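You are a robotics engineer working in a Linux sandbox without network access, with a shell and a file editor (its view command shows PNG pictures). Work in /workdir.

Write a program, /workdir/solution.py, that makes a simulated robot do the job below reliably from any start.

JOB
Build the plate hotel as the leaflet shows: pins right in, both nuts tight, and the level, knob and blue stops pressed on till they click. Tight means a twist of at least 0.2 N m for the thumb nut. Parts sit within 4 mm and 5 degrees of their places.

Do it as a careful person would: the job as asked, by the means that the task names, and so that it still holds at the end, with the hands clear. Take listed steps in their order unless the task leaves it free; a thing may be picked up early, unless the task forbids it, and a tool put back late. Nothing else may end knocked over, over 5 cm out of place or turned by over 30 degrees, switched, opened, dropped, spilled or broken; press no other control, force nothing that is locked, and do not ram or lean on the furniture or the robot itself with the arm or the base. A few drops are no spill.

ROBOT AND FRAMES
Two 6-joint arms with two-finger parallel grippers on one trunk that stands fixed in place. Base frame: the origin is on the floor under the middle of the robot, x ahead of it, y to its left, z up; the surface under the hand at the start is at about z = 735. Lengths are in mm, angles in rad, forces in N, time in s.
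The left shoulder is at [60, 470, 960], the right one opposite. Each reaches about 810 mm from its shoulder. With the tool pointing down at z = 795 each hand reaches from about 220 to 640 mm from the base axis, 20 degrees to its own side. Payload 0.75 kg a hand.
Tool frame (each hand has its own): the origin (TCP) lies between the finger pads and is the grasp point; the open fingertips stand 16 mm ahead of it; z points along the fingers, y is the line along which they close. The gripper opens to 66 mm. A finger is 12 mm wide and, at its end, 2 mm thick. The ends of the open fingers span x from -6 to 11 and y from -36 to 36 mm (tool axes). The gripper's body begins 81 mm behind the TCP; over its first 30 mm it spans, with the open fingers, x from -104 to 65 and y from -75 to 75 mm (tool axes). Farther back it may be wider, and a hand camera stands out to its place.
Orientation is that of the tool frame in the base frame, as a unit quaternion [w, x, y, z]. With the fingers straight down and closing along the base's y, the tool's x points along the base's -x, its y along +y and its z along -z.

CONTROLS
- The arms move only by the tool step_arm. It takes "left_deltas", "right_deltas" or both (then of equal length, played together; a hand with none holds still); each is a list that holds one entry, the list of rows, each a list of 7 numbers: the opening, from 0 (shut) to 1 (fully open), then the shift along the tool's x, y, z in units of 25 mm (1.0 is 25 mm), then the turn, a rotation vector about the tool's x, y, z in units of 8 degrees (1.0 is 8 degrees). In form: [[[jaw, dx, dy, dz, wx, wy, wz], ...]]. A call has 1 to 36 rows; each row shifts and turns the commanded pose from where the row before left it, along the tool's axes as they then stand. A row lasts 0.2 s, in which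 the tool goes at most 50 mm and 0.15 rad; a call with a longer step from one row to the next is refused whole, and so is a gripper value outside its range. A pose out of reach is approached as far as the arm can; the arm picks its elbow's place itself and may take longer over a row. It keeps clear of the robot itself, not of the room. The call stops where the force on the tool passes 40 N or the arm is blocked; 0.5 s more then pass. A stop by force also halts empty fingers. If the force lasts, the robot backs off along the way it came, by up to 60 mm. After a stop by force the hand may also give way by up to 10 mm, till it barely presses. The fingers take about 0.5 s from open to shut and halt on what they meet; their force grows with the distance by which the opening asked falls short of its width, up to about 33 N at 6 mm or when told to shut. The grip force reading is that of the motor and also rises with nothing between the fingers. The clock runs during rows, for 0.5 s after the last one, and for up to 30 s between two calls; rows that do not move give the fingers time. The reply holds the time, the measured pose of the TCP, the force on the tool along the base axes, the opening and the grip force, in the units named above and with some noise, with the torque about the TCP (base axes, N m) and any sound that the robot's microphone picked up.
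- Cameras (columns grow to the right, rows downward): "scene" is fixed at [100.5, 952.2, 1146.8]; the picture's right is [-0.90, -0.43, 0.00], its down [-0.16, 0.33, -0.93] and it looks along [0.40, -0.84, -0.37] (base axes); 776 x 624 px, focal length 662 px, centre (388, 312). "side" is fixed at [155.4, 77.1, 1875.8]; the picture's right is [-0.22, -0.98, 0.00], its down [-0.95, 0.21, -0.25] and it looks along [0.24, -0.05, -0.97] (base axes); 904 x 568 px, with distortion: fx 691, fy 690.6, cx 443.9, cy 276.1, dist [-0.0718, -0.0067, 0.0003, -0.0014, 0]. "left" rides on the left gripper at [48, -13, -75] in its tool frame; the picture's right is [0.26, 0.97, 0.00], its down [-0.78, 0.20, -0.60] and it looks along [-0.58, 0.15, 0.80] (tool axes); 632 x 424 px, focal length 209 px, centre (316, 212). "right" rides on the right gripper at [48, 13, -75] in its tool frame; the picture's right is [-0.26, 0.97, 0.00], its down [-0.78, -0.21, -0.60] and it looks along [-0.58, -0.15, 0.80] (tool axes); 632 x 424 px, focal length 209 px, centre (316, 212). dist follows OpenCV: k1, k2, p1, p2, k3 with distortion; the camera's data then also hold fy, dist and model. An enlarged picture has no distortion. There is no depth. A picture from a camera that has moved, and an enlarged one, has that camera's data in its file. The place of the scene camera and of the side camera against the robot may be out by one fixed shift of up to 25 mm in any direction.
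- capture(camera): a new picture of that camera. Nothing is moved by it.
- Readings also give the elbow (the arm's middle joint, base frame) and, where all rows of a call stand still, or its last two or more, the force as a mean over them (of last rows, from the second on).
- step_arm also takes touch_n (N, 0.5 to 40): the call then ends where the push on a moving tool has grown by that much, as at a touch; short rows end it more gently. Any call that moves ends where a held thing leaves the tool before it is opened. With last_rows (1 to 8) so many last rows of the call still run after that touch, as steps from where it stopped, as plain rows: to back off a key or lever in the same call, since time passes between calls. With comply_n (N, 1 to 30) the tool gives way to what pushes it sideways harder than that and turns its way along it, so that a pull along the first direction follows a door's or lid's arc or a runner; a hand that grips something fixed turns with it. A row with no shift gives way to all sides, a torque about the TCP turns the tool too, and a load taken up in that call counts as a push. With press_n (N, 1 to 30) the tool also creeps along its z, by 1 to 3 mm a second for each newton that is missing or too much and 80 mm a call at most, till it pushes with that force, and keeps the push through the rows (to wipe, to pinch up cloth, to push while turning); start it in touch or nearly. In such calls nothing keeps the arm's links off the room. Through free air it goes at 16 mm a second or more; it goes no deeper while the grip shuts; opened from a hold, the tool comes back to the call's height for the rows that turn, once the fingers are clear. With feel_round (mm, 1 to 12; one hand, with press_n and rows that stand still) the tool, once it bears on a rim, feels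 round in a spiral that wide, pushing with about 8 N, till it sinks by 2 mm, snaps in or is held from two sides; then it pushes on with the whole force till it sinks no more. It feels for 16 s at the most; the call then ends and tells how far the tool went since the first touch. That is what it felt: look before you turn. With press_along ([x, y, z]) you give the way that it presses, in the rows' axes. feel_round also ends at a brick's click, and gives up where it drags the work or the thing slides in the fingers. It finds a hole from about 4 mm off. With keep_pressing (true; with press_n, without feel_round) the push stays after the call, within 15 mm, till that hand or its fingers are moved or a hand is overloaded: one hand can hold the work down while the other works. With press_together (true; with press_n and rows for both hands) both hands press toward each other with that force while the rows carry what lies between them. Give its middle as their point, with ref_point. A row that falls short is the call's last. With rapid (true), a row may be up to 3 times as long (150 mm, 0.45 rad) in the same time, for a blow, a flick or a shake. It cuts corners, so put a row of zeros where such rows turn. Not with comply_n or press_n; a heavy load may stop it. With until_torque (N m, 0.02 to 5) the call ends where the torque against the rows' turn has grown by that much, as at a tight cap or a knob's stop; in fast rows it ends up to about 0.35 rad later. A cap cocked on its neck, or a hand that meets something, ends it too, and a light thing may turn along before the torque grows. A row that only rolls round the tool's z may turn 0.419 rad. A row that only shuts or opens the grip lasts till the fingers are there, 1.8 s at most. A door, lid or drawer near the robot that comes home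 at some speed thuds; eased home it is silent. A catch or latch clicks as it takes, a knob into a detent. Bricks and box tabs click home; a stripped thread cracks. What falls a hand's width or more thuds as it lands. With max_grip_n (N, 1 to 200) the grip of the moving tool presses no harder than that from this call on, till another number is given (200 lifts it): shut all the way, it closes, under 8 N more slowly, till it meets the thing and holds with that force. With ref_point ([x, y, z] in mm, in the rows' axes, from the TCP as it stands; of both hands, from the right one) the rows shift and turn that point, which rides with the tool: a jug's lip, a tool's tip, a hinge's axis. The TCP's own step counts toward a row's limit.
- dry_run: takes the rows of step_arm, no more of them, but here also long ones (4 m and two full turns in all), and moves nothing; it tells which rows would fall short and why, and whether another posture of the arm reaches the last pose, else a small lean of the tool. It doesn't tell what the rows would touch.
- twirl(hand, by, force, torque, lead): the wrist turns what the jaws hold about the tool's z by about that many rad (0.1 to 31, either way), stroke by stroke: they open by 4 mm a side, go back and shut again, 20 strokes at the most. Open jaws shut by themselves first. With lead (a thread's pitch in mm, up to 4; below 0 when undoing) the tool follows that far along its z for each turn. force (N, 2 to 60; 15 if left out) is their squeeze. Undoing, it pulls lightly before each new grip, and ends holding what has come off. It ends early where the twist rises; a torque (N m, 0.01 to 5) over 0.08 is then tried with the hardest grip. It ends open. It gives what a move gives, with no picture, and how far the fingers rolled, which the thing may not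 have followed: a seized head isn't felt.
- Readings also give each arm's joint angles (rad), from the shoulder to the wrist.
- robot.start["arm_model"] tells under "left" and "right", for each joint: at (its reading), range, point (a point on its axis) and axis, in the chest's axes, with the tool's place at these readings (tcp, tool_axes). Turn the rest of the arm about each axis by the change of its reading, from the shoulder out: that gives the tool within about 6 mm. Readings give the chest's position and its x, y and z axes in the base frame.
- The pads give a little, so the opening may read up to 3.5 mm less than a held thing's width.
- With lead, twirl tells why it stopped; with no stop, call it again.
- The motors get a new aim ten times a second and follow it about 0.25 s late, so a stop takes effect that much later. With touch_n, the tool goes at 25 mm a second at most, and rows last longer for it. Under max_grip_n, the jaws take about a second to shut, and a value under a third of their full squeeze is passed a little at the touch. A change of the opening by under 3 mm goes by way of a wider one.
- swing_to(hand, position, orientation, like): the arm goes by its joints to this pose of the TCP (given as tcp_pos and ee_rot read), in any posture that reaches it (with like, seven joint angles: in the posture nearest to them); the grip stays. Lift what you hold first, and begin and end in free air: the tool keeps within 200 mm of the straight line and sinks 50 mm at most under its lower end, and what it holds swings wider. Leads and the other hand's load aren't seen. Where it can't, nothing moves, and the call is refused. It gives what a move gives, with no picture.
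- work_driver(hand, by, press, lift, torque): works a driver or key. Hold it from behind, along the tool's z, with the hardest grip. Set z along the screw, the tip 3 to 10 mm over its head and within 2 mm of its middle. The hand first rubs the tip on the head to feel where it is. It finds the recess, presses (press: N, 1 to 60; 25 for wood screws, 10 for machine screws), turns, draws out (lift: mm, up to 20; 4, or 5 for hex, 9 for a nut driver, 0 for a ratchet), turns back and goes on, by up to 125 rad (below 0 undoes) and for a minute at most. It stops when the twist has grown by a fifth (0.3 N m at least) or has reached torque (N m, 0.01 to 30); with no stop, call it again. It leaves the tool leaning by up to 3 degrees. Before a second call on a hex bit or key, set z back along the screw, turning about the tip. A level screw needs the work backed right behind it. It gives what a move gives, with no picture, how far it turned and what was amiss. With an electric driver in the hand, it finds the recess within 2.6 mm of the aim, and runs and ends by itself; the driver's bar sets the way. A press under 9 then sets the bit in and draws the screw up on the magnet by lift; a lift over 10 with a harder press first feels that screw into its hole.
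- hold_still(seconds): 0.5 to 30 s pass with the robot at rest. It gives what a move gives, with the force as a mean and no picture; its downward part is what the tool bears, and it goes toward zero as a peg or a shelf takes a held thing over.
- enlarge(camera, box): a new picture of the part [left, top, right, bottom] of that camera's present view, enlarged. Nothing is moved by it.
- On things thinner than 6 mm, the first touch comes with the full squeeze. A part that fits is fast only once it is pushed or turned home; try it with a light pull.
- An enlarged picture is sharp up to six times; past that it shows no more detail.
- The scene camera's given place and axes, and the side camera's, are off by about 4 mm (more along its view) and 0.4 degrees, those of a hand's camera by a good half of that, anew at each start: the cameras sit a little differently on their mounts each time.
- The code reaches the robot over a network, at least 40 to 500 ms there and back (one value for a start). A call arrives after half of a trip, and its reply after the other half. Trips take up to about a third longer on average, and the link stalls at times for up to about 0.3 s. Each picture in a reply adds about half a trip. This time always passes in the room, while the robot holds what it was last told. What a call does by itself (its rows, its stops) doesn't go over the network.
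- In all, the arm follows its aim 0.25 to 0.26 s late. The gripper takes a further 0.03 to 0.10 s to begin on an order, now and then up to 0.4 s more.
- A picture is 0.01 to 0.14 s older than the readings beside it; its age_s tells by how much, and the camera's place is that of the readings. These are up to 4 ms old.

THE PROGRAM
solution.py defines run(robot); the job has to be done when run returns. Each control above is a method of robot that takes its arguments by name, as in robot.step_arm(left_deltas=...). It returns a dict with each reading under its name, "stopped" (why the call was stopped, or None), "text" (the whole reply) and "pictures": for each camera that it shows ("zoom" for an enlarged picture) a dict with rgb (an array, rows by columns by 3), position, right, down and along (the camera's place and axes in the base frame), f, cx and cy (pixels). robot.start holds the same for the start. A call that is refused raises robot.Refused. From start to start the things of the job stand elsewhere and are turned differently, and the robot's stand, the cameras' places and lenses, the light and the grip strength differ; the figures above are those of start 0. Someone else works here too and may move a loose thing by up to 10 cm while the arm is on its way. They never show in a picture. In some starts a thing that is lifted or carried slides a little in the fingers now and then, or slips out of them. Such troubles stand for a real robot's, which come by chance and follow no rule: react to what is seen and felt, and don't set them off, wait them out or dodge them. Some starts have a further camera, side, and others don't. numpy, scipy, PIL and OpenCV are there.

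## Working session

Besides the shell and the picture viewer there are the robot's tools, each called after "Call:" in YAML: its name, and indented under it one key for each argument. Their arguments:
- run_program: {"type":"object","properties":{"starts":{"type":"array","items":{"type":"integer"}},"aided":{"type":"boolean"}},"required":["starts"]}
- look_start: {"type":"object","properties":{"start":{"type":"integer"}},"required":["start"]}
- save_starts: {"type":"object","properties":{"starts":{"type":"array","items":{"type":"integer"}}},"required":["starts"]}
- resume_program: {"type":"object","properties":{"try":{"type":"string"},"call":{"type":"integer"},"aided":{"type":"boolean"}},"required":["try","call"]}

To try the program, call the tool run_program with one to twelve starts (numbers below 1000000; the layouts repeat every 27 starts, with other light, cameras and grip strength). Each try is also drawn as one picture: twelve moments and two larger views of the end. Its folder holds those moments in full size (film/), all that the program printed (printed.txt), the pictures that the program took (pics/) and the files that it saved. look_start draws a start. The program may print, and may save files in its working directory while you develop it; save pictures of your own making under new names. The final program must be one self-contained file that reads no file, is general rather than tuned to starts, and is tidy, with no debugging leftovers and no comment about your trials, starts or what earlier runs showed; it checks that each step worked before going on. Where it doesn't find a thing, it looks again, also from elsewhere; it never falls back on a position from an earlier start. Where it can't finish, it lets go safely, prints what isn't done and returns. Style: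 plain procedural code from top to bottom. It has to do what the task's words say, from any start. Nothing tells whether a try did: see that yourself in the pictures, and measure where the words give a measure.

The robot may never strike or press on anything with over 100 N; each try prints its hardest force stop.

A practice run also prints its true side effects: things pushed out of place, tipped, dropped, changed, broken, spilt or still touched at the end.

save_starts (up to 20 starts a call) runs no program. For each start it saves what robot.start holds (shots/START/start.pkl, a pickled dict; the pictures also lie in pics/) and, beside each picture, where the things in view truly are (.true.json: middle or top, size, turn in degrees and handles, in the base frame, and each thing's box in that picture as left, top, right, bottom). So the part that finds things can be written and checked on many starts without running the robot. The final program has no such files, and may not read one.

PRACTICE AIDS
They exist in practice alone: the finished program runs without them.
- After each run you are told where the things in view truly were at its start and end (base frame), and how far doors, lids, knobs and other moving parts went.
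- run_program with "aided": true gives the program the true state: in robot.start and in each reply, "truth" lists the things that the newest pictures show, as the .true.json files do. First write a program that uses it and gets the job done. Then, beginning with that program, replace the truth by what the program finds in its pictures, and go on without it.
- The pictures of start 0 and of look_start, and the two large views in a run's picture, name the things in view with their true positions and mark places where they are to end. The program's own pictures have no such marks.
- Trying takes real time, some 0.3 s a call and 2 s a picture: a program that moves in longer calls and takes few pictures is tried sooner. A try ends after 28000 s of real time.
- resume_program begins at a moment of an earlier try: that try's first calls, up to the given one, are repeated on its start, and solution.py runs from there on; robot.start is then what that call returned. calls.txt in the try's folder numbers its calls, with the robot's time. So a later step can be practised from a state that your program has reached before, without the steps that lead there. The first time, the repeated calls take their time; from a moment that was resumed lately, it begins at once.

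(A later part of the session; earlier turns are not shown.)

```bash
cd /workdir && cat src/f_arm.py src/g_plan.py src/h_look.py
```

```text
# ---------------------------------------------------------------- the arms
# q holds the six joint angles as the motors read them. The soft joints trail their command
# by a sag and by the friction band, so the command runs that much ahead of the path.

UPPER_ARM, FOREARM, WRIST, BEND, OPEN = 305.85, 300.0, 199.75, 0.19596, 66.0
LOWEST = np.array([-2.9, -1.7, 0.5, -2.9, 0.22, -2.9])
HIGHEST = np.array([2.9, 1.2, 2.9, 2.9, 2.1, 2.9])
STIFFNESS = np.array([72, 240, 210, 30, 130, 9]) * 1e3
WANDER = np.array([1.0, 1.0, 1.0, 2.5, 2.0, 2.5]) / 1e3


def link_poses(arm, q):
    s = arm.side
    upper = pose(rot_z(s * q[0]) @ rot_y(q[1] + BEND), (60, -470 * s, 960))
    fore = upper @ pose(rot_y(q[2] - BEND), (0, 0, UPPER_ARM))
    wrist = fore @ pose(rot_z(s * q[3]) @ rot_y(q[4]) @ rot_z(s * q[5]), (0, 0, FOREARM))
    return upper, fore, wrist @ shift(0, 0, WRIST)


def tool_pose(arm, q):
    return link_poses(arm, q)[2]


def jacobian(arm, q):
    """The tool's twist, in its own frame, for a turn of each joint."""
    upper, fore, tool = [inv(tool_pose(arm, q)) @ T for T in link_poses(arm, q)]
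    s = arm.side
    axes = np.array([s * upper[:3, :3] @ rot_y(-q[1] - BEND) @ EZ, upper[:3, 1], fore[:3, 1], s * fore[:3, 2],
                     rot_z(-s * q[5]) @ EY, s * EZ])
    points = np.array([upper[:3, 3], upper[:3, 3], fore[:3, 3]] + [-WRIST * EZ] * 3)
    return np.c_[np.cross(points, axes), axes].T


def joints_for(arm, T):
    """The motor angles that truly bring the tool to T, or None."""
    s, T = arm.side, inv(place(arm.parent)) @ T @ inv(arm.tool.local)
    wrist = T[:3, 3] - WRIST * T[:3, 2] - (60, -470 * s, 960)
    fold = (wrist @ wrist - UPPER_ARM ** 2 - FOREARM ** 2) / (2 * UPPER_ARM * FOREARM)
    if abs(fold) > 1:
        return None
    heading, elbow = np.arctan2(wrist[1], wrist[0]), np.arccos(fold)
    pitch = np.arctan2(norm(wrist[:2]), wrist[2]) - np.arctan2(FOREARM * sin(elbow), UPPER_ARM + FOREARM * fold)
    M = (rot_z(heading) @ rot_y(pitch + elbow)).T @ T[:3, :3]
    q = np.array([s * heading, pitch - BEND, elbow + BEND, s * np.arctan2(M[1, 2], M[0, 2]),
                  np.arccos(np.clip(M[2, 2], -1, 1)), s * np.arctan2(M[2, 1], -M[2, 0])]) - arm.offsets
    return q if (q > LOWEST).all() and (q < HIGHEST).all() else None


def true_pose(arm, q):
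    return place(arm.parent) @ tool_pose(arm, q + arm.offsets) @ arm.tool.local


def set_joints(arm, q):
    """Takes in new motor angles. What the offsets do not explain fades as the arm moves."""
    step = twist_of(inv(tool_pose(arm, arm.q)) @ tool_pose(arm, q))
    kept = np.exp(-norm(step[:3]) / 200 - norm(step[3:]) / 0.8)
    arm.q, arm.basis, arm.local = q, jacobian(arm, q + arm.offsets), tool_pose(arm, q + arm.offsets)
    arm.tool.local = blend(np.eye(4), arm.tool.local, kept)
    noise = (arm.basis * WANDER ** 2) @ arm.basis.T + np.diag([0.2] * 3 + [0] * 3)
    loosen(arm.tool, (1 - kept ** 2) * noise, kept)


def read_joints(arm, reply):
    """The joint readings, refined by the finer reading of the tool's position."""
    q = np.delete(reply[arm.name + "_joint angles"], 2)
    miss = apply(inv(tool_pose(arm, q)), reply[arm.name + "_tcp_pos"])
    J = jacobian(arm, q)[:3]
    return q + J.T @ np.linalg.solve(J @ J.T + 100 * np.eye(3), miss)


def take_reply(reply):
    for arm in room.arms:
        if arm.name + "_tcp_pos" in reply:
            set_joints(arm, read_joints(arm, reply))
            arm.width = float(reply[arm.name + "_grip_width"])
    room.heard += reply["text"].partition("heard:")[2].partition("\n")[0]
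    return reply


def sag_and_band(q):
    """By how much the command has to lead the joints to bear the arm's weight, and to overcome friction."""
    load = 8.1 * sin(q[1] + BEND) + 4.8 * sin(q[1] + q[2])
    return np.array([[0, -2.3 * load, -7.5, 0, 0, 0], [1.9, 4 + abs(load), 5, 3, 2, 2.5]]) / 1e3


def stand_easy(arm):
    """Takes it that the command just bears the arm where it is."""
    arm.goal, arm.strain, arm.aim = arm.q, np.zeros(6), arm.q + sag_and_band(arm.q)[0]


def add_arm(name, stand, start):
    base = add_node(stand, np.eye(4), [1.5, 1.5, 1.5, 0.002, 0.002, 0.002])
    arm = add_node(base, np.eye(4), [0.015, 0.02, 0.025, 0.05, 0.06, 0.06], name=name, offsets=np.zeros(6),
                   side=-1 if name == "left" else 1, width=OPEN, jaw=OPEN)
    arm.q = read_joints(arm, start)
    stand_easy(arm)
    arm.tool = add_node(arm, np.eye(4), [0.8, 0.8, 0.5, 0.003, 0.003, 0.003])
    arm.mount = inv(tool_pose(arm, arm.q)) @ make_picture(start["pictures"][name]).pose
    arm.camera = add_node(arm.tool, arm.mount, [2.5, 2.5, 2.5, 0.005, 0.005, 0.005])
    set_joints(arm, arm.q)
    return arm


def steps_between(arm, a, b, length, angle):
    """Joint angles from a (left out) to b, in steps that move the tool no more than that."""
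    count = 1
    while True:
        path = [a + (b - a) * k / count for k in range(count + 1)]
        poses = [tool_pose(arm, q) for q in path]
        moves = np.array([twist_of(inv(A) @ B) for A, B in zip(poses, poses[1:])])
        excess = max(norm(moves[:, :3], axis=1).max() / length, norm(moves[:, 3:], axis=1).max() / angle)
        if excess <= 1:
            return path[1:]
        count = int(count * excess) + 1


def play(moves, **options):
    """Plays pairs of an arm and its commanded joint angles. Returns False if the robot stopped the move."""
    for first in range(0, len(moves[0][1]), 36):
        rows, before = {}, [arm.aim for arm in room.arms]
        for arm, aims in moves:
            for q in aims[first:first + 36]:
                step = twist_of(inv(tool_pose(arm, arm.aim)) @ tool_pose(arm, q))
                row = [float(v) for v in (arm.jaw / OPEN, *step[:3] / 25, *step[3:] / radians(8))]
                rows.setdefault(arm.name + "_deltas", [[]])[0].append(row)
                arm.aim = q
        try:
            reply = take_reply(room.robot.step_arm(**rows, **options))
        except room.robot.Refused:
            room.arms[0].aim, room.arms[1].aim = before
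            return False
        if reply["stopped"] or "out of reach" in reply["text"]:
            for arm, _ in moves:
                stand_easy(arm)
            return False
    return True


def command(arm, aims, **options):
    return play([(arm, [q for a, b in zip([arm.aim] + aims, aims) for q in steps_between(arm, a, b, 48, 0.147)])],
                **options)


def aims_for(arm, path):
    """The commanded joint angles that take the arm along the path."""
    aims = []
    for q in path:
        moving = np.abs(q - arm.goal) > 4e-4
        arm.goal, arm.strain = np.where(moving, q, arm.goal), np.where(moving, np.sign(q - arm.goal), arm.strain)
        sag, band = sag_and_band(arm.goal)
        aims.append(arm.goal + sag + band * arm.strain)
    return aims + aims[-1:]


def bear_on(arm, path, **options):
    """Commands the path of joint angles, even if something holds the tool back."""
    return command(arm, aims_for(arm, path), **options)


def follow(arm, path):
    """Moves through free air along the path of joint angles."""
    sag, band = sag_and_band(arm.q)
    arm.goal, arm.strain = arm.q, np.clip((arm.aim - arm.q - sag) / band, -1, 1)
    done = bear_on(arm, path)
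    sag, band = sag_and_band(arm.q)
    arm.goal, arm.aim = arm.q, arm.q + sag + band * arm.strain
    return done


def press(arm, wrench, rows=3):
    """Pushes with this force and torque (N and N mm, in the tool's frame) from where the tool is."""
    spring = jacobian(arm, arm.q).T @ wrench / STIFFNESS
    sag, band = sag_and_band(arm.q)
    arm.goal, arm.strain = arm.q + spring, np.tanh(spring / band)
    aims = [arm.aim + (arm.goal + sag + band * arm.strain - arm.aim) * (k + 1) / rows for k in range(rows)]
    return command(arm, aims + aims[-1:])


def relax(arm):
    """Takes all push off the tool, which stays where it is."""
    press(arm, np.zeros(6), 1)


def set_jaw(arm, width, rows=1):
    arm.jaw = float(np.clip(width, 0, OPEN))
    command(arm, [arm.aim] * rows)
# ---------------------------------------------------------------- keeping clear
# A body is a pair of a shape and its pose in the room.

def skin_of(shape):
    """Points along the shape's edges, thinned out for distance checks."""
    if not hasattr(shape, "skin"):
        points = np.vstack(shape.corners + [shape.all_samples[:, :3]])
        cell = np.clip(norm(shape.hi - shape.lo) / 40, 3, 12)
        shape.skin = points[np.unique(points // cell, axis=0, return_index=True)[1]]
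    return shape.skin


def gather(bodies):
    """Prepares bodies for many distance checks."""
    poses = np.array([T for _, T in bodies]).reshape(-1, 4, 4)
    return Record(bodies=bodies, back=inv(poses), lo=np.array([s.lo for s, _ in bodies]).reshape(-1, 3),
                  hi=np.array([s.hi for s, _ in bodies]).reshape(-1, 3))


def reach_into(shape, points, limit):
    points = points[((points > shape.lo - limit) & (points < shape.hi + limit)).all(1)]
    return min(limit, depth_outside(shape, points).min()) if len(points) else limit


def gap(bodies, obstacles, limit):
    """The least distance of the bodies from the gathered obstacles, if that is under limit."""
    for shape, T in bodies:
        M = obstacles.back @ T
        middle = M[:, :3, :3] @ middle_of(shape) + M[:, :3, 3]
        half = np.abs(M[:, :3, :3]) @ (shape.hi - shape.lo) / 2 + limit
        for i in np.flatnonzero(((middle + half > obstacles.lo) & (middle - half < obstacles.hi)).all(1)):
            other = obstacles.bodies[i][0]
            limit = reach_into(other, apply(M[i], skin_of(shape)), limit)
            limit = reach_into(shape, apply(inv(M[i]), skin_of(other)), limit)
            if limit <= 0:
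                return limit
    return limit


def height_of(bodies):
    return min((skin_of(shape) @ T[2, :3]).min() + T[2, 3] for shape, T in bodies) - TABLE


def finger_bodies(T, width):
    return [(FINGERS[s], T @ shift(0, s * width / 2, 0)) for s in BOTH]


def arm_bodies(arm, q, width):
    """The fingers, the hand and the two limbs."""
    base = place(arm.parent)
    upper, fore, tool = link_poses(arm, q + arm.offsets)
    T = base @ tool @ arm.tool.local
    return finger_bodies(T, width) + [(HAND, T), (LIMB, base @ fore), (LIMB, base @ upper)]


def other_arm(arm):
    return room.arms[arm is room.arms[0]]


def load_of(arm):
    return [t for t in room.things if rides_on(t, arm.tool)]


def surroundings(arm, without=()):
    """The bodies that this arm has to keep clear of."""
    other = other_arm(arm)
    return ([body_of(t) for t in room.things
             if not any(rides_on(t, node) for node in (arm.tool, *without))]
            + arm_bodies(other, other.q, other.width))


def moving_bodies(arm, q, width):
    T = true_pose(arm, q) @ inv(place(arm.tool))
    return arm_bodies(arm, q, width)[:4] + [(t.shape, T @ place(t)) for t in load_of(arm)]


def clearance(arm, q, width, obstacles, limit):
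    bodies = moving_bodies(arm, q, width)
    return gap(bodies, obstacles, min(limit, height_of(bodies)))


def way_is_clear(arm, stops, obstacles, margin):
    """Whether the way through these joint angles keeps the margin, which narrows toward its ends."""
    width = max(arm.jaw, arm.width)
    path = [q for a, b in zip(stops, stops[1:]) for q in steps_between(arm, a, b, 14, 0.09)]
    spare = [clearance(arm, q, width, obstacles, margin) for q in (stops[0], stops[-1])]
    for k in sorted(range(len(path)), key=lambda k: k * 0.618034 % 1):
        needed = min(margin, spare[0] - 1 + 1.5 * k, spare[1] - 1 + 1.5 * (len(path) - 1 - k))
        if clearance(arm, path[k], width, obstacles, margin) < needed:
            return False
    return True


def raised(arm, q, amounts):
    """q with the shoulder raised and the elbow folded by these angles."""
    return np.clip(q + [0, -amounts[0] - amounts[1] / 2, amounts[1], 0, 0, 0], LOWEST, HIGHEST)


def find_way(arm, goal):
    """Joint angles to pass through on the way to goal, or None."""
    obstacles, chance = gather(surroundings(arm)), np.random.RandomState(0)
    lifts = [(0, 0), (0.12, 0), (0.25, 0), (0.2, 0.4), (0.4, 0.2), (0.55, 0.5)]
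    ways = sorted(itertools.product(lifts, lifts), key=np.sum)
    ways += list(chance.uniform((-0.1, -0.4), (0.7, 1.0), (60, 2, 2)))
    for margin, (first, last) in itertools.product((24, 12), ways):
        stops = [arm.q, raised(arm, arm.q, first), raised(arm, goal, last), goal]
        if way_is_clear(arm, stops, obstacles, margin):
            return stops
    return None


def eased(arm, stops):
    """A path through the stops that starts and ends slowly."""
    fine = np.array([stops[0]] + [q for a, b in zip(stops, stops[1:]) for q in steps_between(arm, a, b, 6, 0.02)])
    moves = np.array([twist_of(inv(tool_pose(arm, a)) @ tool_pose(arm, b)) for a, b in zip(fine, fine[1:])])
    cost = np.r_[0, np.cumsum(np.maximum(norm(moves[:, :3], axis=1) / 40, norm(moves[:, 3:], axis=1) / 0.135) + 1e-9)]
    count = int(cost[-1] + 2.5)
    pace = np.minimum(np.minimum(np.arange(count) + 1, count - np.arange(count) - 0.4), 2.5)
    return list(np.array([np.interp(np.cumsum(pace) / pace.sum() * cost[-1], cost, j) for j in fine.T]).T)


def travel(arm, goal):
    stops = find_way(arm, goal)
    return stops is not None and follow(arm, eased(arm, stops))


def line_to(arm, T, step=8, start=None):
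    """Joint angles that take the tool straight to T, or None."""
    start = place(arm.tool) if start is None else start
    move = twist_of(inv(start) @ T)
    count = int(max(norm(move[:3]) / step, norm(move[3:]) / 0.1)) + 1
    path = [joints_for(arm, blend(start, T, (k + 1) / count)) for k in range(count)]
    if any(q is None for q in path) or np.abs(np.diff([path[0]] + path, axis=0)).max() > 0.8:
        return None
    return path


def glide(arm, T, step=8):
    path = line_to(arm, T, step)
    return path is not None and follow(arm, path)


def park(arm):
    goal = np.array([-0.25, -0.6, 1.9, 0, 1.3, 0])
    if np.abs(arm.q - goal)[:3].max() > 0.1:
        travel(arm, np.r_[goal[:5], arm.q[5]])


def awkwardness(q):
    """A cost for postures near the arm's limits or a straight wrist."""
    near = np.minimum(q - LOWEST, HIGHEST - q)
    return np.square(np.maximum(1 - near / [0.3, 0.2, 0.35, 0.3, 0.35, 0.3], 0)).sum() + 0.1 * abs(q[3])
# ---------------------------------------------------------------- looking

def shoot(arm, part=None):
    """A picture from the hand's camera, or an enlarged part of it."""
    if part is None:
        picture = make_picture(room.robot.capture(camera=arm.name)["pictures"][arm.name])
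    else:
        picture = make_picture(room.robot.enlarge(camera=arm.name, box=[int(v) for v in part])["pictures"]["zoom"])
    miss = twist_of(inv(tool_pose(arm, arm.q)) @ picture.pose @ inv(arm.mount))
    J = jacobian(arm, arm.q) * np.array([1, 1, 1, 600, 600, 600])[:, None]
    set_joints(arm, arm.q + J.T @ np.linalg.solve(J @ J.T + 100 * np.eye(6), miss * [1, 1, 1, 600, 600, 600]))
    return picture


def frame_round(arm, points, margin):
    """The part of the camera's view that holds these points and a margin in mm."""
    X = apply(inv(place(arm.camera)), points)
    X = X[in_picture(arm.lens, X, -60)]
    if not len(X):
        return None
    uv, slack = project(arm.lens, X), margin * arm.lens.f / X[:, 2:]
    lo, hi = np.maximum((uv - slack).min(0), 0), np.minimum((uv + slack).max(0), arm.lens.size)
    half = arm.lens.size * np.clip(((hi - lo) / arm.lens.size).max(), 0.2, 1) / 2
    middle = np.clip((lo + hi) / 2, half, arm.lens.size - half)
    return None if half[0] > 0.42 * arm.lens.size[0] else [*(middle - half), *(middle + half)]


def blockers_for(arm, thing, camera, q=None):
    """What may hide the thing from the arm's camera, as seen from there."""
    other, back = other_arm(arm), inv(camera)
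    tool = camera @ inv(arm.camera.local)
    carried = tool @ inv(place(arm.tool))
    found = [(shape, back @ T, 0.8) for shape, T in finger_bodies(tool, arm.width)]
    found += [(shape, back @ T, 8) for shape, T in arm_bodies(other, other.q, other.width)]
    return found + [(t.shape, back @ (carried if rides_on(t, arm.tool) else np.eye(4)) @ place(t), 0.3)
                    for t in room.things if t is not thing and t.kind != "unseen"]


def fit_from_coarse(pictures, shape, start, Z, S, blockers, slack):
    """Fits in ever sharper pictures, as wide at first as the prior (Z, S) asks for, up to slack mm."""
    fit, bodies = Record(pose=start, cov=S, match=0.0, count=0, score=0.0), [(shape, np.eye(4))]
    sharpest = max(p.f for p in pictures)
    for usable in [p for p in pictures if p.f < 0.4 * sharpest], pictures:
        edges = edges_in_view(usable, bodies, fit.pose, (), 12)
        if len(edges):
            picture = max(usable, key=lambda p: p.f)
            J = edge_geometry(picture, edges, fit.pose)[2]
            doubt = 1.5 * np.sqrt(np.percentile(((J @ fit.cov) * J).sum(1), 80))
            first = np.clip(min(doubt, slack * np.median(norm(J[:, :3], axis=1))), 2.5, 14)
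            fit = fit_pose(usable, bodies, fit.pose, S, blockers, np.geomspace(first, 1, 4 if first < 5 else 6), Z)
    return fit


def fit_noise(shape, Z, f):
    """What one fit can be off by, however many edges agree: most along the line of sight."""
    size, middle = norm(shape.hi - shape.lo), middle_of(shape)
    sight = Z[:3, :3].T @ apply(Z, middle)
    blur = 0.08 + 0.25 * norm(sight) / f
    noise = np.diag([blur ** 2] * 3 + [(2 * blur / size) ** 2] * 3)
    noise[:3, :3] += np.outer(sight, sight) * (1.5 * blur / size) ** 2
    return adjoint(shift(middle)) @ noise @ adjoint(shift(middle)).T


def fit_thing(arm, pictures, thing, slack=10, thorough=False):
    """Fits the thing to the pictures, near where it is believed to be."""
    shape, blockers = thing.shape, blockers_for(arm, thing, place(arm.camera))
    Z, H = relative(thing, arm.camera)
    S = H @ room.cov @ H.T + fit_noise(shape, Z, max(p.f for p in pictures))
    fit = fit_from_coarse(pictures, shape, Z, Z, S, blockers, slack)
    for _ in range(2 * thorough):
        start = slide_to_fit(pictures[0], shape, fit.pose, blockers, S) if fit.match < 0.92 else fit.pose
        if np.abs(apply(start, [shape.lo, shape.hi]) - apply(fit.pose, [shape.lo, shape.hi])).max() < 1:
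            break
        fit = max(fit, fit_from_coarse(pictures, shape, start, Z, S, blockers, 1.2), key=lambda fit: fit.score)
    fit.H, fit.S, fit.change = H, S, twist_of(inv(Z) @ fit.pose)
    fit.surprise = fit.change @ inv(S) @ fit.change
    return fit


def observe(arm, pictures, thing, least=0.55):
    """Whether the thing is where it is believed to be; if so, that is taken in. None if out of sight."""
    fit = fit_thing(arm, pictures, thing)
    if fit.count < 12:
        return None
    if fit.match < least or fit.surprise > 40:
        return False
    correct(fit.H, fit.S, fit.change, fit.cov)
    return True


def calibrate_camera(arm, picture):
    """Finds how the camera sits on the hand, from the fingers in its picture."""
    Z, H = relative(arm.tool, arm.camera)
    S = H @ room.cov @ H.T + np.diag(np.square([0.15, 0.15, 0.2, 0.001, 0.001, 0.001]))
    fit = fit_pose([picture], finger_bodies(np.eye(4), arm.width), Z, S, (), (10, 8, 6, 4, 3, 2, 1.4, 1.4))
    if fit.match > 0.5:
        correct(H, S, twist_of(inv(Z) @ fit.pose), fit.cov)
    arm.lens = Record(f=picture.f, centre=picture.centre, size=picture.size)


def views_of(arm, point, distance, leans, across):
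    """Joint angles that put the point into the clear half of the picture, the handiest first."""
    hold = inv(arm.camera.local @ pose(rot_x(0.45)) @ shift(0, 0, distance))
    found = []
    for lean, heading, roll in itertools.product(radians(leans), range(12), range(12)):
        ray = pose(rot_z(heading * pi / 6) @ rot_y(pi - lean) @ rot_z(roll * pi / 6), point)
        q = joints_for(arm, ray @ hold) if lean > 0 or heading == 0 else None
        if q is not None:
            askew = 0 if across is None else 1 - ray[:3, 0] @ across
            found.append((awkwardness(q) + 2 * lean + 0.15 * np.abs(q - arm.q).sum() + 6 * askew, q))
    return [q for _, q in sorted(found, key=lambda item: item[0])]


def go_and_view(arm, point, distance, leans=(0, 15, 30, 45), across=None):
    """Brings the camera to where it sees the point, the picture's right along across if that is given."""
    obstacles = gather(surroundings(arm))
    for q in views_of(arm, point, distance, leans, across):
        if clearance(arm, q, max(arm.jaw, arm.width), obstacles, 30) >= 30 and travel(arm, q):
            return True
    return False


def shoot_clear_half(arm):
    width, height = arm.lens.size
    return [shoot(arm, (left * width, 0, (left + 0.55) * width, 0.55 * height)) for left in (0, 0.45)]
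```

```bash
cd /workdir && cat src/i_find.py src/j_grip.py
```

```text
# ---------------------------------------------------------------- finding things on the table

KIT = {"foot": 1, "leaflet": 1, "nest": 4, "upright": 2, "bar": 1, "target": 1,
       "knob": 1, "level": 1, "pin": 2, "stop": 4, "post": 1, "nut": 2}
COLOURS = {"knob": "red", "level": "green", "pin": "yellow", "stop": "blue", "post": "dark", "nut": "dark"}
SEARCH = {"foot": ((0, 2 * pi), [0]), "leaflet": ((-2, -1.1), [0]), "bar": ((0, pi), [0]),
          **dict.fromkeys(("nest", "upright"), ((0, pi), [0, pi])),
          "pin": ((0, pi), [a + b for a in (0, pi) for b in (0, 0.4, -0.4)]),
          **dict.fromkeys(("post", "target"), ((0, pi), [0, 0.5, -0.5]))}
WHOLE_TABLE = 530, 0, 750


def ramp(value, lo, hi):
    return np.clip((value - lo) / (hi - lo), 0, 1).astype(np.float32)


def table_points(arm, uv):
    """Where the rays through these pixels meet the table's plane; far away for those that miss it."""
    camera = place(arm.camera)
    rays = np.c_[(uv - arm.lens.centre) / arm.lens.f, np.ones(len(uv))] @ camera[:3, :3].T
    return camera[:3, 3] + rays * (camera[2, 3] - TABLE) / np.maximum(-rays[:, 2:], 0.05)


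def colour_classes(tone, bench):
    """How well each pixel fits each class of colour, judged against the blue of the table."""
    red, green, blue = np.moveaxis(tone, 2, 0)
    light, warm, fresh = (red + green + blue) / 3, red - blue, green - (red + blue) / 2
    bluish = bench & (warm < np.percentile(warm[bench], 12) + 0.07)
    warm, fresh = warm - np.median(warm[bluish]), fresh - np.median(fresh[bluish])
    plain = (bench & (np.abs(warm) < 0.07)).astype(np.float32)
    total, weight = [cv2.blur(m, (121, 121)) for m in (plain * light, plain)]
    light = light - (total + 0.02 * np.median(light[bluish])) / (weight + 0.02)
    table = ramp(np.abs(warm), 0.17, 0.09) * ramp(light, 0.3, 0.15) * ramp(light, -0.9, -0.6)
    return dict(table=table, solid=1 - table, blue=ramp(warm, -0.1, -0.3),
                dark=ramp(light, -0.25, -0.55) * ramp(warm, 0, 0.12) * ramp(warm, 0.8, 0.6),
                red=ramp(warm, 0.5, 0.8) * ramp(fresh, -0.08, -0.2),
                green=ramp(warm, 0.15, 0.35) * ramp(fresh - 0.5 * warm, -0.17, -0.08) * ramp(fresh, 0.04, 0.12),
                yellow=ramp(warm, 0.4, 0.65) * ramp(fresh, -0.06, 0.04) * ramp(fresh - 0.5 * warm, -0.08, -0.17))


def colour_maps(arm, pictures):
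    """The classes of colour over the camera's whole view; "free" marks where the table could show."""
    camera, size = place(arm.camera), tuple(int(v) for v in arm.lens.size)
    uv = np.stack(np.meshgrid(np.arange(1.5, size[0], 4), np.arange(1.5, size[1], 4)), -1)
    points = table_points(arm, uv.reshape(-1, 2))
    free = unhidden(apply(inv(camera), points + 2 * EZ), blockers_for(arm, None, camera))
    bench = free & (np.abs(points[:, :2] - (530, 0)) < (360, 620)).all(1)
    free, bench = [cv2.resize(m.reshape(uv.shape[:2]).astype(np.uint8), size) > 0 for m in (free, bench)]
    maps = {"free": np.zeros(size[::-1], np.float32)}
    for picture in pictures:
        scale = arm.lens.f / picture.f
        M = np.c_[np.eye(2) * scale, arm.lens.centre - picture.centre * scale]
        tone = cv2.warpAffine(picture.tone, M, size, flags=cv2.INTER_NEAREST)
        shown = tone[..., 0] > 0
        if (shown & bench).sum() > 500:
            for name, image in dict(colour_classes(tone, shown & bench), free=free).items():
                maps.setdefault(name, 0 * maps["free"])[shown] = image[shown]
    return maps


def probes_of(thing, rest):
    """Pairs of a colour and points of a resting thing that show it: first inside it, then beside it."""
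    kind, shape, back = thing.kind, thing.shape, inv(rest)
    large = kind in ("foot", "leaflet")
    margin, top = (7, 70) if large else (5, np.inf)
    points = np.random.RandomState(0).uniform(shape.lo - 2 * margin, shape.hi + 2 * margin, (20000, 3))
    depth, feet = depth_outside(shape, points), apply(back, apply(rest, points) * (1, 1, 0))
    covered = sight_blocked(shape, apply(back, 1e4 * EZ), feet, 0.8 * margin).any(1)
    rim = np.minimum(points - shape.lo, shape.hi - points)[:, shape.hi - shape.lo > 100].min(1, initial=99)
    points = apply(rest, points)
    low = (points[:, 2] > 0) & (points[:, 2] < top)
    inside = points[(depth < -1) & low & ((rim > 5) & (rim < 16) if large else True)]
    beside = points[(depth > margin) & (depth < 1.5 * margin) & low & ~covered]
    probes = [(COLOURS.get(kind, "solid"), inside[:40]), ("table", beside[:40])]
    return probes + [("dark", points[(depth < 0) & (points[:, 2] > 22)][:24])] * (kind == "foot")


def map_values(arm, image, points):
    """The image's values at rows of points in the room; zero outside it."""
    uv = project(arm.lens, apply(inv(place(arm.camera)), points)).astype(np.float32)
    return np.vstack([cv2.remap(image, uv[k:k + 30000], None, cv2.INTER_NEAREST) for k in range(0, len(uv), 30000)])


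def likely_spots(arm, maps, probes, turns, near, count):
    """The places and turns on the table where the probes best fit the colours; near is (x, y, radius)."""
    colour, inside = probes[0]
    size = norm(inside[:, :2], axis=1).max()
    step = np.clip(size / 20, 2.5, 7)
    grid = np.stack(np.meshgrid(*[np.arange(c - near[2], c + near[2], step) for c in near[:2]], [TABLE]), -1)
    grid = grid.reshape(-1, 3)
    nearby = cv2.dilate(maps[colour] * maps["free"], np.ones((9, 9) if size > 90 else (1, 1)))
    grid = grid[(np.abs(grid[:, :2] - (530, 0)) < (360, 720)).all(1)
                & (map_values(arm, nearby, grid[:, None] + np.percentile(inside[:, 2], 25) * EZ)[:, 0] > 0.4)]
    if not len(grid):
        return []
    turns = np.arange(*turns, np.clip(2.2 * step / size, 0.07, 0.4))
    scores = np.ones((len(turns), len(grid)))
    for colour, points in probes:
        image = (maps[colour] - 0.6) * maps["free"]
        scores *= [1 + map_values(arm, image, grid[:, None] + points @ rot_z(a).T).mean(1) / 0.6 for a in turns]
    found = []
    while len(found) < count and scores.max() > 1.25:
        a, k = np.unravel_index(scores.argmax(), scores.shape)
        found.append(pose(rot_z(turns[a]), grid[k]))
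        scores[:, norm(grid - grid[k], axis=1) < 20 + size / 3] = 0
    return found


def set_on_table(thing, T, doubt):
    """Believes the thing to rest at T, give or take doubt in mm and a hundredth of that in rad."""
    thing.parent, thing.local = None, T
    level = [5, 0.04, 0.04] if thing.kind == "leaflet" else [0.3, 0.003, 0.003]
    loosen(thing, spread_at(upright_frame(thing), [doubt, doubt, *level, doubt / 100]), 0)


def rate_guess(arm, pictures, maps, thing, spot, rest, probes):
    """Fits the thing as resting near the spot; the fit's merit is zero if it is not there."""
    kind, shape = thing.kind, thing.shape
    set_on_table(thing, spot @ rest, 30)
    fit = fit_thing(arm, pictures, thing, np.clip(norm(shape.hi) / 20, 3, 10))
    fit.guess, T = thing.local, thing.local @ twist_pose(fit.change)
    inside, beside = [apply(T @ inv(rest), points)[None] for _, points in probes[:2]]
    shown = map_values(arm, maps["free"], np.hstack([inside, inside, beside])).mean()
    filled = map_values(arm, maps[probes[0][0]], inside).mean()
    others = gather([body_of(t) for t in room.things if t.kind not in ("unseen", "stand") and not rides_on(t, thing)])
    sound = (fit.match > 0.72 and fit.count > 15 and fit.surprise < 30 and filled > 0.45 * shown
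             and shown > {"foot": 0.6, "leaflet": 0.6, "nest": 0.75, "upright": 0.75}.get(kind, 0.88)
             and gap([(shape, T)], others, 0) > -4)
    fit.merit = sound * fit.match ** 2 * fit.score
    if room.verbose: print('   ',kind, spot[:2, 3], round(yaw_of(spot), 2), 'match',round(fit.match, 2), fit.count, round(fit.score), 'sur',round(fit.surprise, 1),'shown', round(shown, 2),'filled',round(filled,2),sound)
    return fit


def find_in_view(arm, pictures, thing, near=WHOLE_TABLE):
    """Looks for a missing thing in these pictures."""
    kind, rest, maps = thing.kind, KINDS[thing.kind].rest, colour_maps(arm, pictures)
    if "table" not in maps:
        return False
    probes = probes_of(thing, rest)
    turns, flips = SEARCH.get(kind, ((0, 0.01), [0]))
    for spot in likely_spots(arm, maps, probes, turns, near, 3):
        best = max((rate_guess(arm, pictures, maps, thing, spot @ pose(rot_z(a)), rest, probes) for a in flips),
                   key=lambda fit: fit.merit)
        if best.merit > 0:
            set_on_table(thing, best.guess, 30)
            correct(best.H, best.S, best.change, best.cov)
            room.missing.remove(thing)
            room.things.append(thing)
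            return True
    return False


def lose(thing):
    thing.built = False
    room.things.remove(thing)
    room.missing.append(thing)


def study(arm, pictures):
    """Follows up the known things in these pictures and looks for the missing ones."""
    for thing in sorted(room.things, key=lambda t: -norm(t.shape.hi)):
        if thing.kind in KIT and thing.kind != "leaflet":
            observe(arm, pictures, thing, 0.65)
    for kind in KIT:
        for thing in [t for t in room.missing if t.kind == kind]:
            if not find_in_view(arm, pictures, thing):
                break


SURVEY = [((480, 130), 430, (0, 15, 30), 0), ((330, 280), 420, (0, 15), 0), ((660, 280), 400, (0, 15, 30), 0),
          ((470, 60), 300, (45,), 1), ((470, 60), 300, (45,), -1)]
SECOND_LOOKS = [((x, y), 330, (0, 15, 30), quarter) for quarter in (0, 2)
                for x, y in ((700, 480), (300, 480), (500, 450), (290, 80), (720, 100), (520, 200))]


def scan(arm, views, needed=None):
    """Studies the table from these views on the arm's side, all of them or while needed() holds."""
    for (x, y), distance, leans, quarter in views:
        if needed is None or needed():
            arm.jaw = arm.jaw if load_of(arm) else OPEN
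            across = rot_z(arm.side * quarter * pi / 2) @ EY
            if go_and_view(arm, (x, -arm.side * y, TABLE), distance, leans, across):
                study(arm, shoot_clear_half(arm))


def look_for(kinds):
    """Searches the table for the missing things of these kinds."""
    def needed():
        return any(t.kind in kinds for t in room.missing)
    for views, arm in itertools.product((SECOND_LOOKS[:6], SURVEY[:3] + SECOND_LOOKS[6:]), room.arms[::-1]):
        if needed():
            park(other_arm(arm))
            scan(arm, views, needed)
    return not needed()


def survey():
    """Finds the kit and, from seeing it in many postures, the arms' offsets."""
    unseen = add_thing("unseen", None, np.eye(4))
    for arm in room.arms:
        park(other_arm(arm))
        scan(arm, SURVEY)
    look_for(KIT)
    room.things.remove(unseen)
    mark_bench()


def mark_bench():
    """Takes the ground that the kit covers as safe to put things on."""
    points = np.vstack([apply(place(t), skin_of(t.shape)) for t in room.things if t.kind in KIT] + [[450, 0, 0]])
    room.bench = points[:, :2].min(0), points[:, :2].max(0)
# ---------------------------------------------------------------- choosing a grip
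# A seat says where a kind of part belongs in a parent. The part enters along the seat's way,
# by its depth, and waits for that at the stage.

BACK_OFF, SPARE, LOW_LEAN = 65, 14, radians(70)


def make_seat(kind, parent, at, depth, force, way=-EZ, aside=None):
    stage = -way * (depth + 28) if aside is None else aside - way * (depth + 8)
    return Record(kind=kind, parent=parent, local=shift(at), depth=depth, force=force, way=way, stage=stage)


def seat_pose(seat):
    return seat.local if seat.parent is None else place(seat.parent) @ seat.local


@functools.cache
def grips_of(kind, rough=False):
    """The tool's poses on the part, each with the width that it grips."""
    found, grips = [], KINDS[kind].rough_grips if rough else KINDS[kind].grips
    for (point, across, width), angle, flip in itertools.product(grips, np.arange(48) * pi / 24, BOTH):
        along, closing = turn(across * angle) @ -EZ, flip * across
        R, rest = np.c_[np.cross(closing, along), closing, along], KINDS[kind].rest
        grip = pose(R, point - R @ PAD)
        grip = shift(rest[2, :3] * max(0, 2.5 - TABLE - height_of(finger_bodies(rest @ grip, width)))) @ grip
        if ((len(KINDS[kind].turns) != 24 or angle < pi) and lean_of(rest @ grip) < LOW_LEAN and gap(
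                finger_bodies(grip, width + 5) + [(HAND, grip)], gather([(KINDS[kind].shape, np.eye(4))]), 1) > 0):
            found.append((grip, width))
    return found


def lean_of(T):
    return np.arccos(np.clip(-T[2, 2], -1, 1))


def reach_through(arm, poses):
    """The joint angles for these tool poses and their awkwardness, if they join up."""
    path = []
    for T in poses:
        path.append(joints_for(arm, T))
        if path[-1] is None or np.abs(path[-1] - path[0]).max() > 1.1:
            return None
    return Record(poses=poses, path=path, cost=max(awkwardness(q) for q in path))


def pick_options(arm, T, kind, grip):
    """Ways to take a part at T by this grip: tool poses for gripping, coming and lifting."""
    found = []
    for symmetry in KINDS[kind].turns:
        tool = T @ symmetry @ grip
        if lean_of(tool) < LOW_LEAN:
            option = reach_through(arm, [tool, tool @ shift(0, 0, -BACK_OFF), shift(0, 0, 45) @ tool])
            if option:
                option.symmetry = symmetry
                option.cost += 0.6 * lean_of(tool) ** 2
                found.append(option)
    return sorted(found, key=lambda option: option.cost)


def seat_options(arm, seat, grip):
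    """Ways to seat a part by this grip: tool poses for seated, leaving and waiting at the stage."""
    found, goal = [], seat_pose(seat)
    least, most = (-LOW_LEAN, LOW_LEAN) if seat.parent is None else KINDS[seat.kind].tilts
    for symmetry in KINDS[seat.kind].turns:
        tool = goal @ symmetry @ grip
        if least <= np.copysign(lean_of(tool), tool[2, 0]) <= most:
            option = reach_through(arm, [tool, tool @ shift(0, 0, -50), shift(goal[:3, :3] @ seat.stage) @ tool])
            if option:
                option.symmetry = symmetry
                found.append(option)
    return sorted(found, key=lambda option: option.cost)


def crowding(arm, option, width, obstacles):
    """A cost for passing close to things, infinite if the hand would touch one, and for poses that have failed."""
    q, cost = option.path, 0
    for angles in q[0], (q[0] + q[1]) / 2, q[1], q[2]:
        bodies = arm_bodies(arm, angles, min(width + SPARE, OPEN))
        tips, hand = gap(bodies[:2], obstacles, 9), gap(bodies[2:4], obstacles, min(20, height_of(bodies[2:4])))
        if tips < 2 or hand < 7 or height_of(bodies[:2]) < 2:
            return np.inf
        cost = max(cost, (9 - tips) / 5 + (20 - hand) / 12)
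    misses = [twist_of(inv(T) @ option.poses[0]) for T in room.letdowns]
    return cost + sum(0.8 for miss in misses if norm(miss[:3]) < 15 and norm(miss[3:]) < 0.4)


def seen_near(arm, shape, T, point, blockers):
    """How many of the shape's edge samples near a point show; all as seen from the camera."""
    edges = edges_in_view([arm.lens], [(shape, np.eye(4))], T, blockers, 1)
    return (norm(apply(T, edges[:, :3]) - point, axis=1) < 35).sum()


def blindness(arm, seat, option, grip, width):
    """A cost for not seeing the seat and the part's leading end from the stage."""
    if seat.parent is None:
        return 0
    back, shape, goal = inv(option.poses[2] @ arm.camera.local), KINDS[seat.kind].shape, seat_pose(seat)
    fingers = [(s, back @ T, 0.8) for s, T in finger_bodies(option.poses[2], width)]
    others = [(t.shape, back @ place(t), 0.3) for t in room.things if t.built and t is not seat.parent]
    part, tip = back @ option.poses[2] @ inv(grip), leading_end(seat.kind)
    counts = [seen_near(arm, shape, part, apply(part, tip), fingers),
              seen_near(arm, seat.parent.shape, back @ place(seat.parent),
                        apply(back @ goal, tip - seat.depth * seat.way), fingers + others + [(shape, part, 0.3)])]
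    return sum(1.5 * np.exp(-count / 25) for count in counts)


def leading_end(kind):
    return np.array({"nest": (0, 83, 0), "pin": (0, 29, 0)}.get(kind, (0, 0, 0)), float)


def best_of(options, penalty):
    """The cheapest of options that are sorted by cost, once a penalty is added."""
    best = None
    for option in options:
        if best is not None and option.cost >= best.total - 0.15:
            break
        option.total = option.cost + penalty(option)
        if option.total < (np.inf if best is None else best.total):
            best = option
    return best


def all_but(parts):
    return gather([body_of(t) for t in room.things if t not in parts])


def bare_plans(kind, rough=False):
    return [Record(arm=arm, grip=grip, width=width, total=float(rough))
            for arm in room.arms for grip, width in grips_of(kind, rough)]


def all_picks(part, obstacles, bound=np.inf):
    """Yields the ways to take the part by any grip."""
    plans = bare_plans(part.kind) + bare_plans(part.kind, True)
    return filter(None, (with_pick(plan, part, obstacles, bound) for plan in plans))


def with_pick(plan, part, obstacles, bound=np.inf):
    """The plan with the best way to take the part added, if the two cost less than bound."""
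    options = [o for o in pick_options(plan.arm, place(part), part.kind, plan.grip) if plan.total + o.cost < bound]
    pick = best_of(options, lambda option: crowding(plan.arm, option, plan.width, obstacles))
    if pick and plan.total + pick.total < bound:
        return Record(**{**vars(plan), "part": part, "pick": pick, "total": plan.total + pick.total})
    return None


def with_put(plan, seat, obstacles, bound=np.inf):
    """The plan with the best way into the seat added, if the two cost less than bound."""
    options = [o for o in seat_options(plan.arm, seat, plan.grip) if plan.total + o.cost < bound]
    put = best_of(options, lambda option: crowding(plan.arm, option, plan.width, obstacles))
    total = plan.total + put.total if put else np.inf
    if put and seat.parent is not None:
        far_side = plan.arm.side * (seat_pose(seat) - place(things_of("foot")[0]))[1, 3] > 35
        total += blindness(plan.arm, seat, put, plan.grip, plan.width) + 3.5 * far_side
    return Record(**{**vars(plan), "seat": seat, "put": put, "total": total}) if total < bound else None


def by_cost(plans):
    return sorted(filter(None, plans), key=lambda plan: plan.total)


def complete(halves, add, what, obstacles, bound=np.inf):
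    """The cheapest plan under bound that add makes of one of the half plans, or None."""
    best = None
    for half in halves:
        if half.total < bound - 0.15:
            best = add(half, what, obstacles, bound) or best
            bound = best.total if best else bound
    return best


def free_spots(part):
    """Yields seats on the table with room around them, in a mixed order that starts near the part."""
    rest, obstacles = KINDS[part.kind].rest, all_but([part])
    lo, hi = np.maximum(room.bench[0], (205, -620)), np.minimum(room.bench[1], (800, 620))
    draws = room.chance.uniform((*lo, -pi, 0.2, 0), (*hi, pi, 1, 200), (4000, 5))
    for x, y, yaw, _, _ in draws[np.argsort(norm(draws[:, :2] - centre_of(part)[:2], axis=1) * draws[:, 3] + draws[:, 4])]:
        spot = make_seat(part.kind, None, (0, 0, 0), 0, 0, -rest[2, :3])
        spot.local = pose(rot_z(yaw), (x, y, TABLE)) @ rest
        outline = apply(spot.local, skin_of(part.shape))[:, :2]
        if (outline > lo).all() and (outline < hi).all() and gap([(part.shape, spot.local)], obstacles, 15) >= 15:
            yield spot


def lying_at(part, spot):
    return Record(**{**vars(part), "local": spot.local})


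def plan_by_table(part, puts, bound):
    """The first of two moves by way of the table that end with one of puts and cost less than bound."""
    obstacles, best = all_but([part]), None
    picks = by_cost(all_picks(part, obstacles))
    for count, spot in enumerate(free_spots(part) if picks else ()):
        if count > (40 if best else 120 if bound < np.inf else 700):
            break
        second = complete(puts, with_pick, lying_at(part, spot), obstacles, bound - picks[0].total)
        first = second and complete(picks, with_put, spot, obstacles, bound - second.total)
        if first:
            best, bound = first, first.total + second.total
            best.both = bound
    return best


def plan_next(parts, seats):
    """The best way to bring one of the parts into one of the seats, or first to a better spot; or None."""
    obstacles = all_but(parts)
    puts = by_cost(with_put(plan, seat, obstacles) for plan in bare_plans(parts[0].kind) for seat in seats)
    best = next(iter(by_cost(complete(puts, with_pick, part, all_but([part])) for part in parts)), None)
    if puts and parts[0].kind != "target" and not (best and best.total < 4):
        bound = best.total - 1 if best else np.inf
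        for part in sorted(parts, key=lambda part: -puts[0].arm.side * centre_of(part)[1], reverse=True):
            first = plan_by_table(part, puts, bound)
            best, bound = (first, first.both - 0.5) if first else (best, bound)
    return best
```

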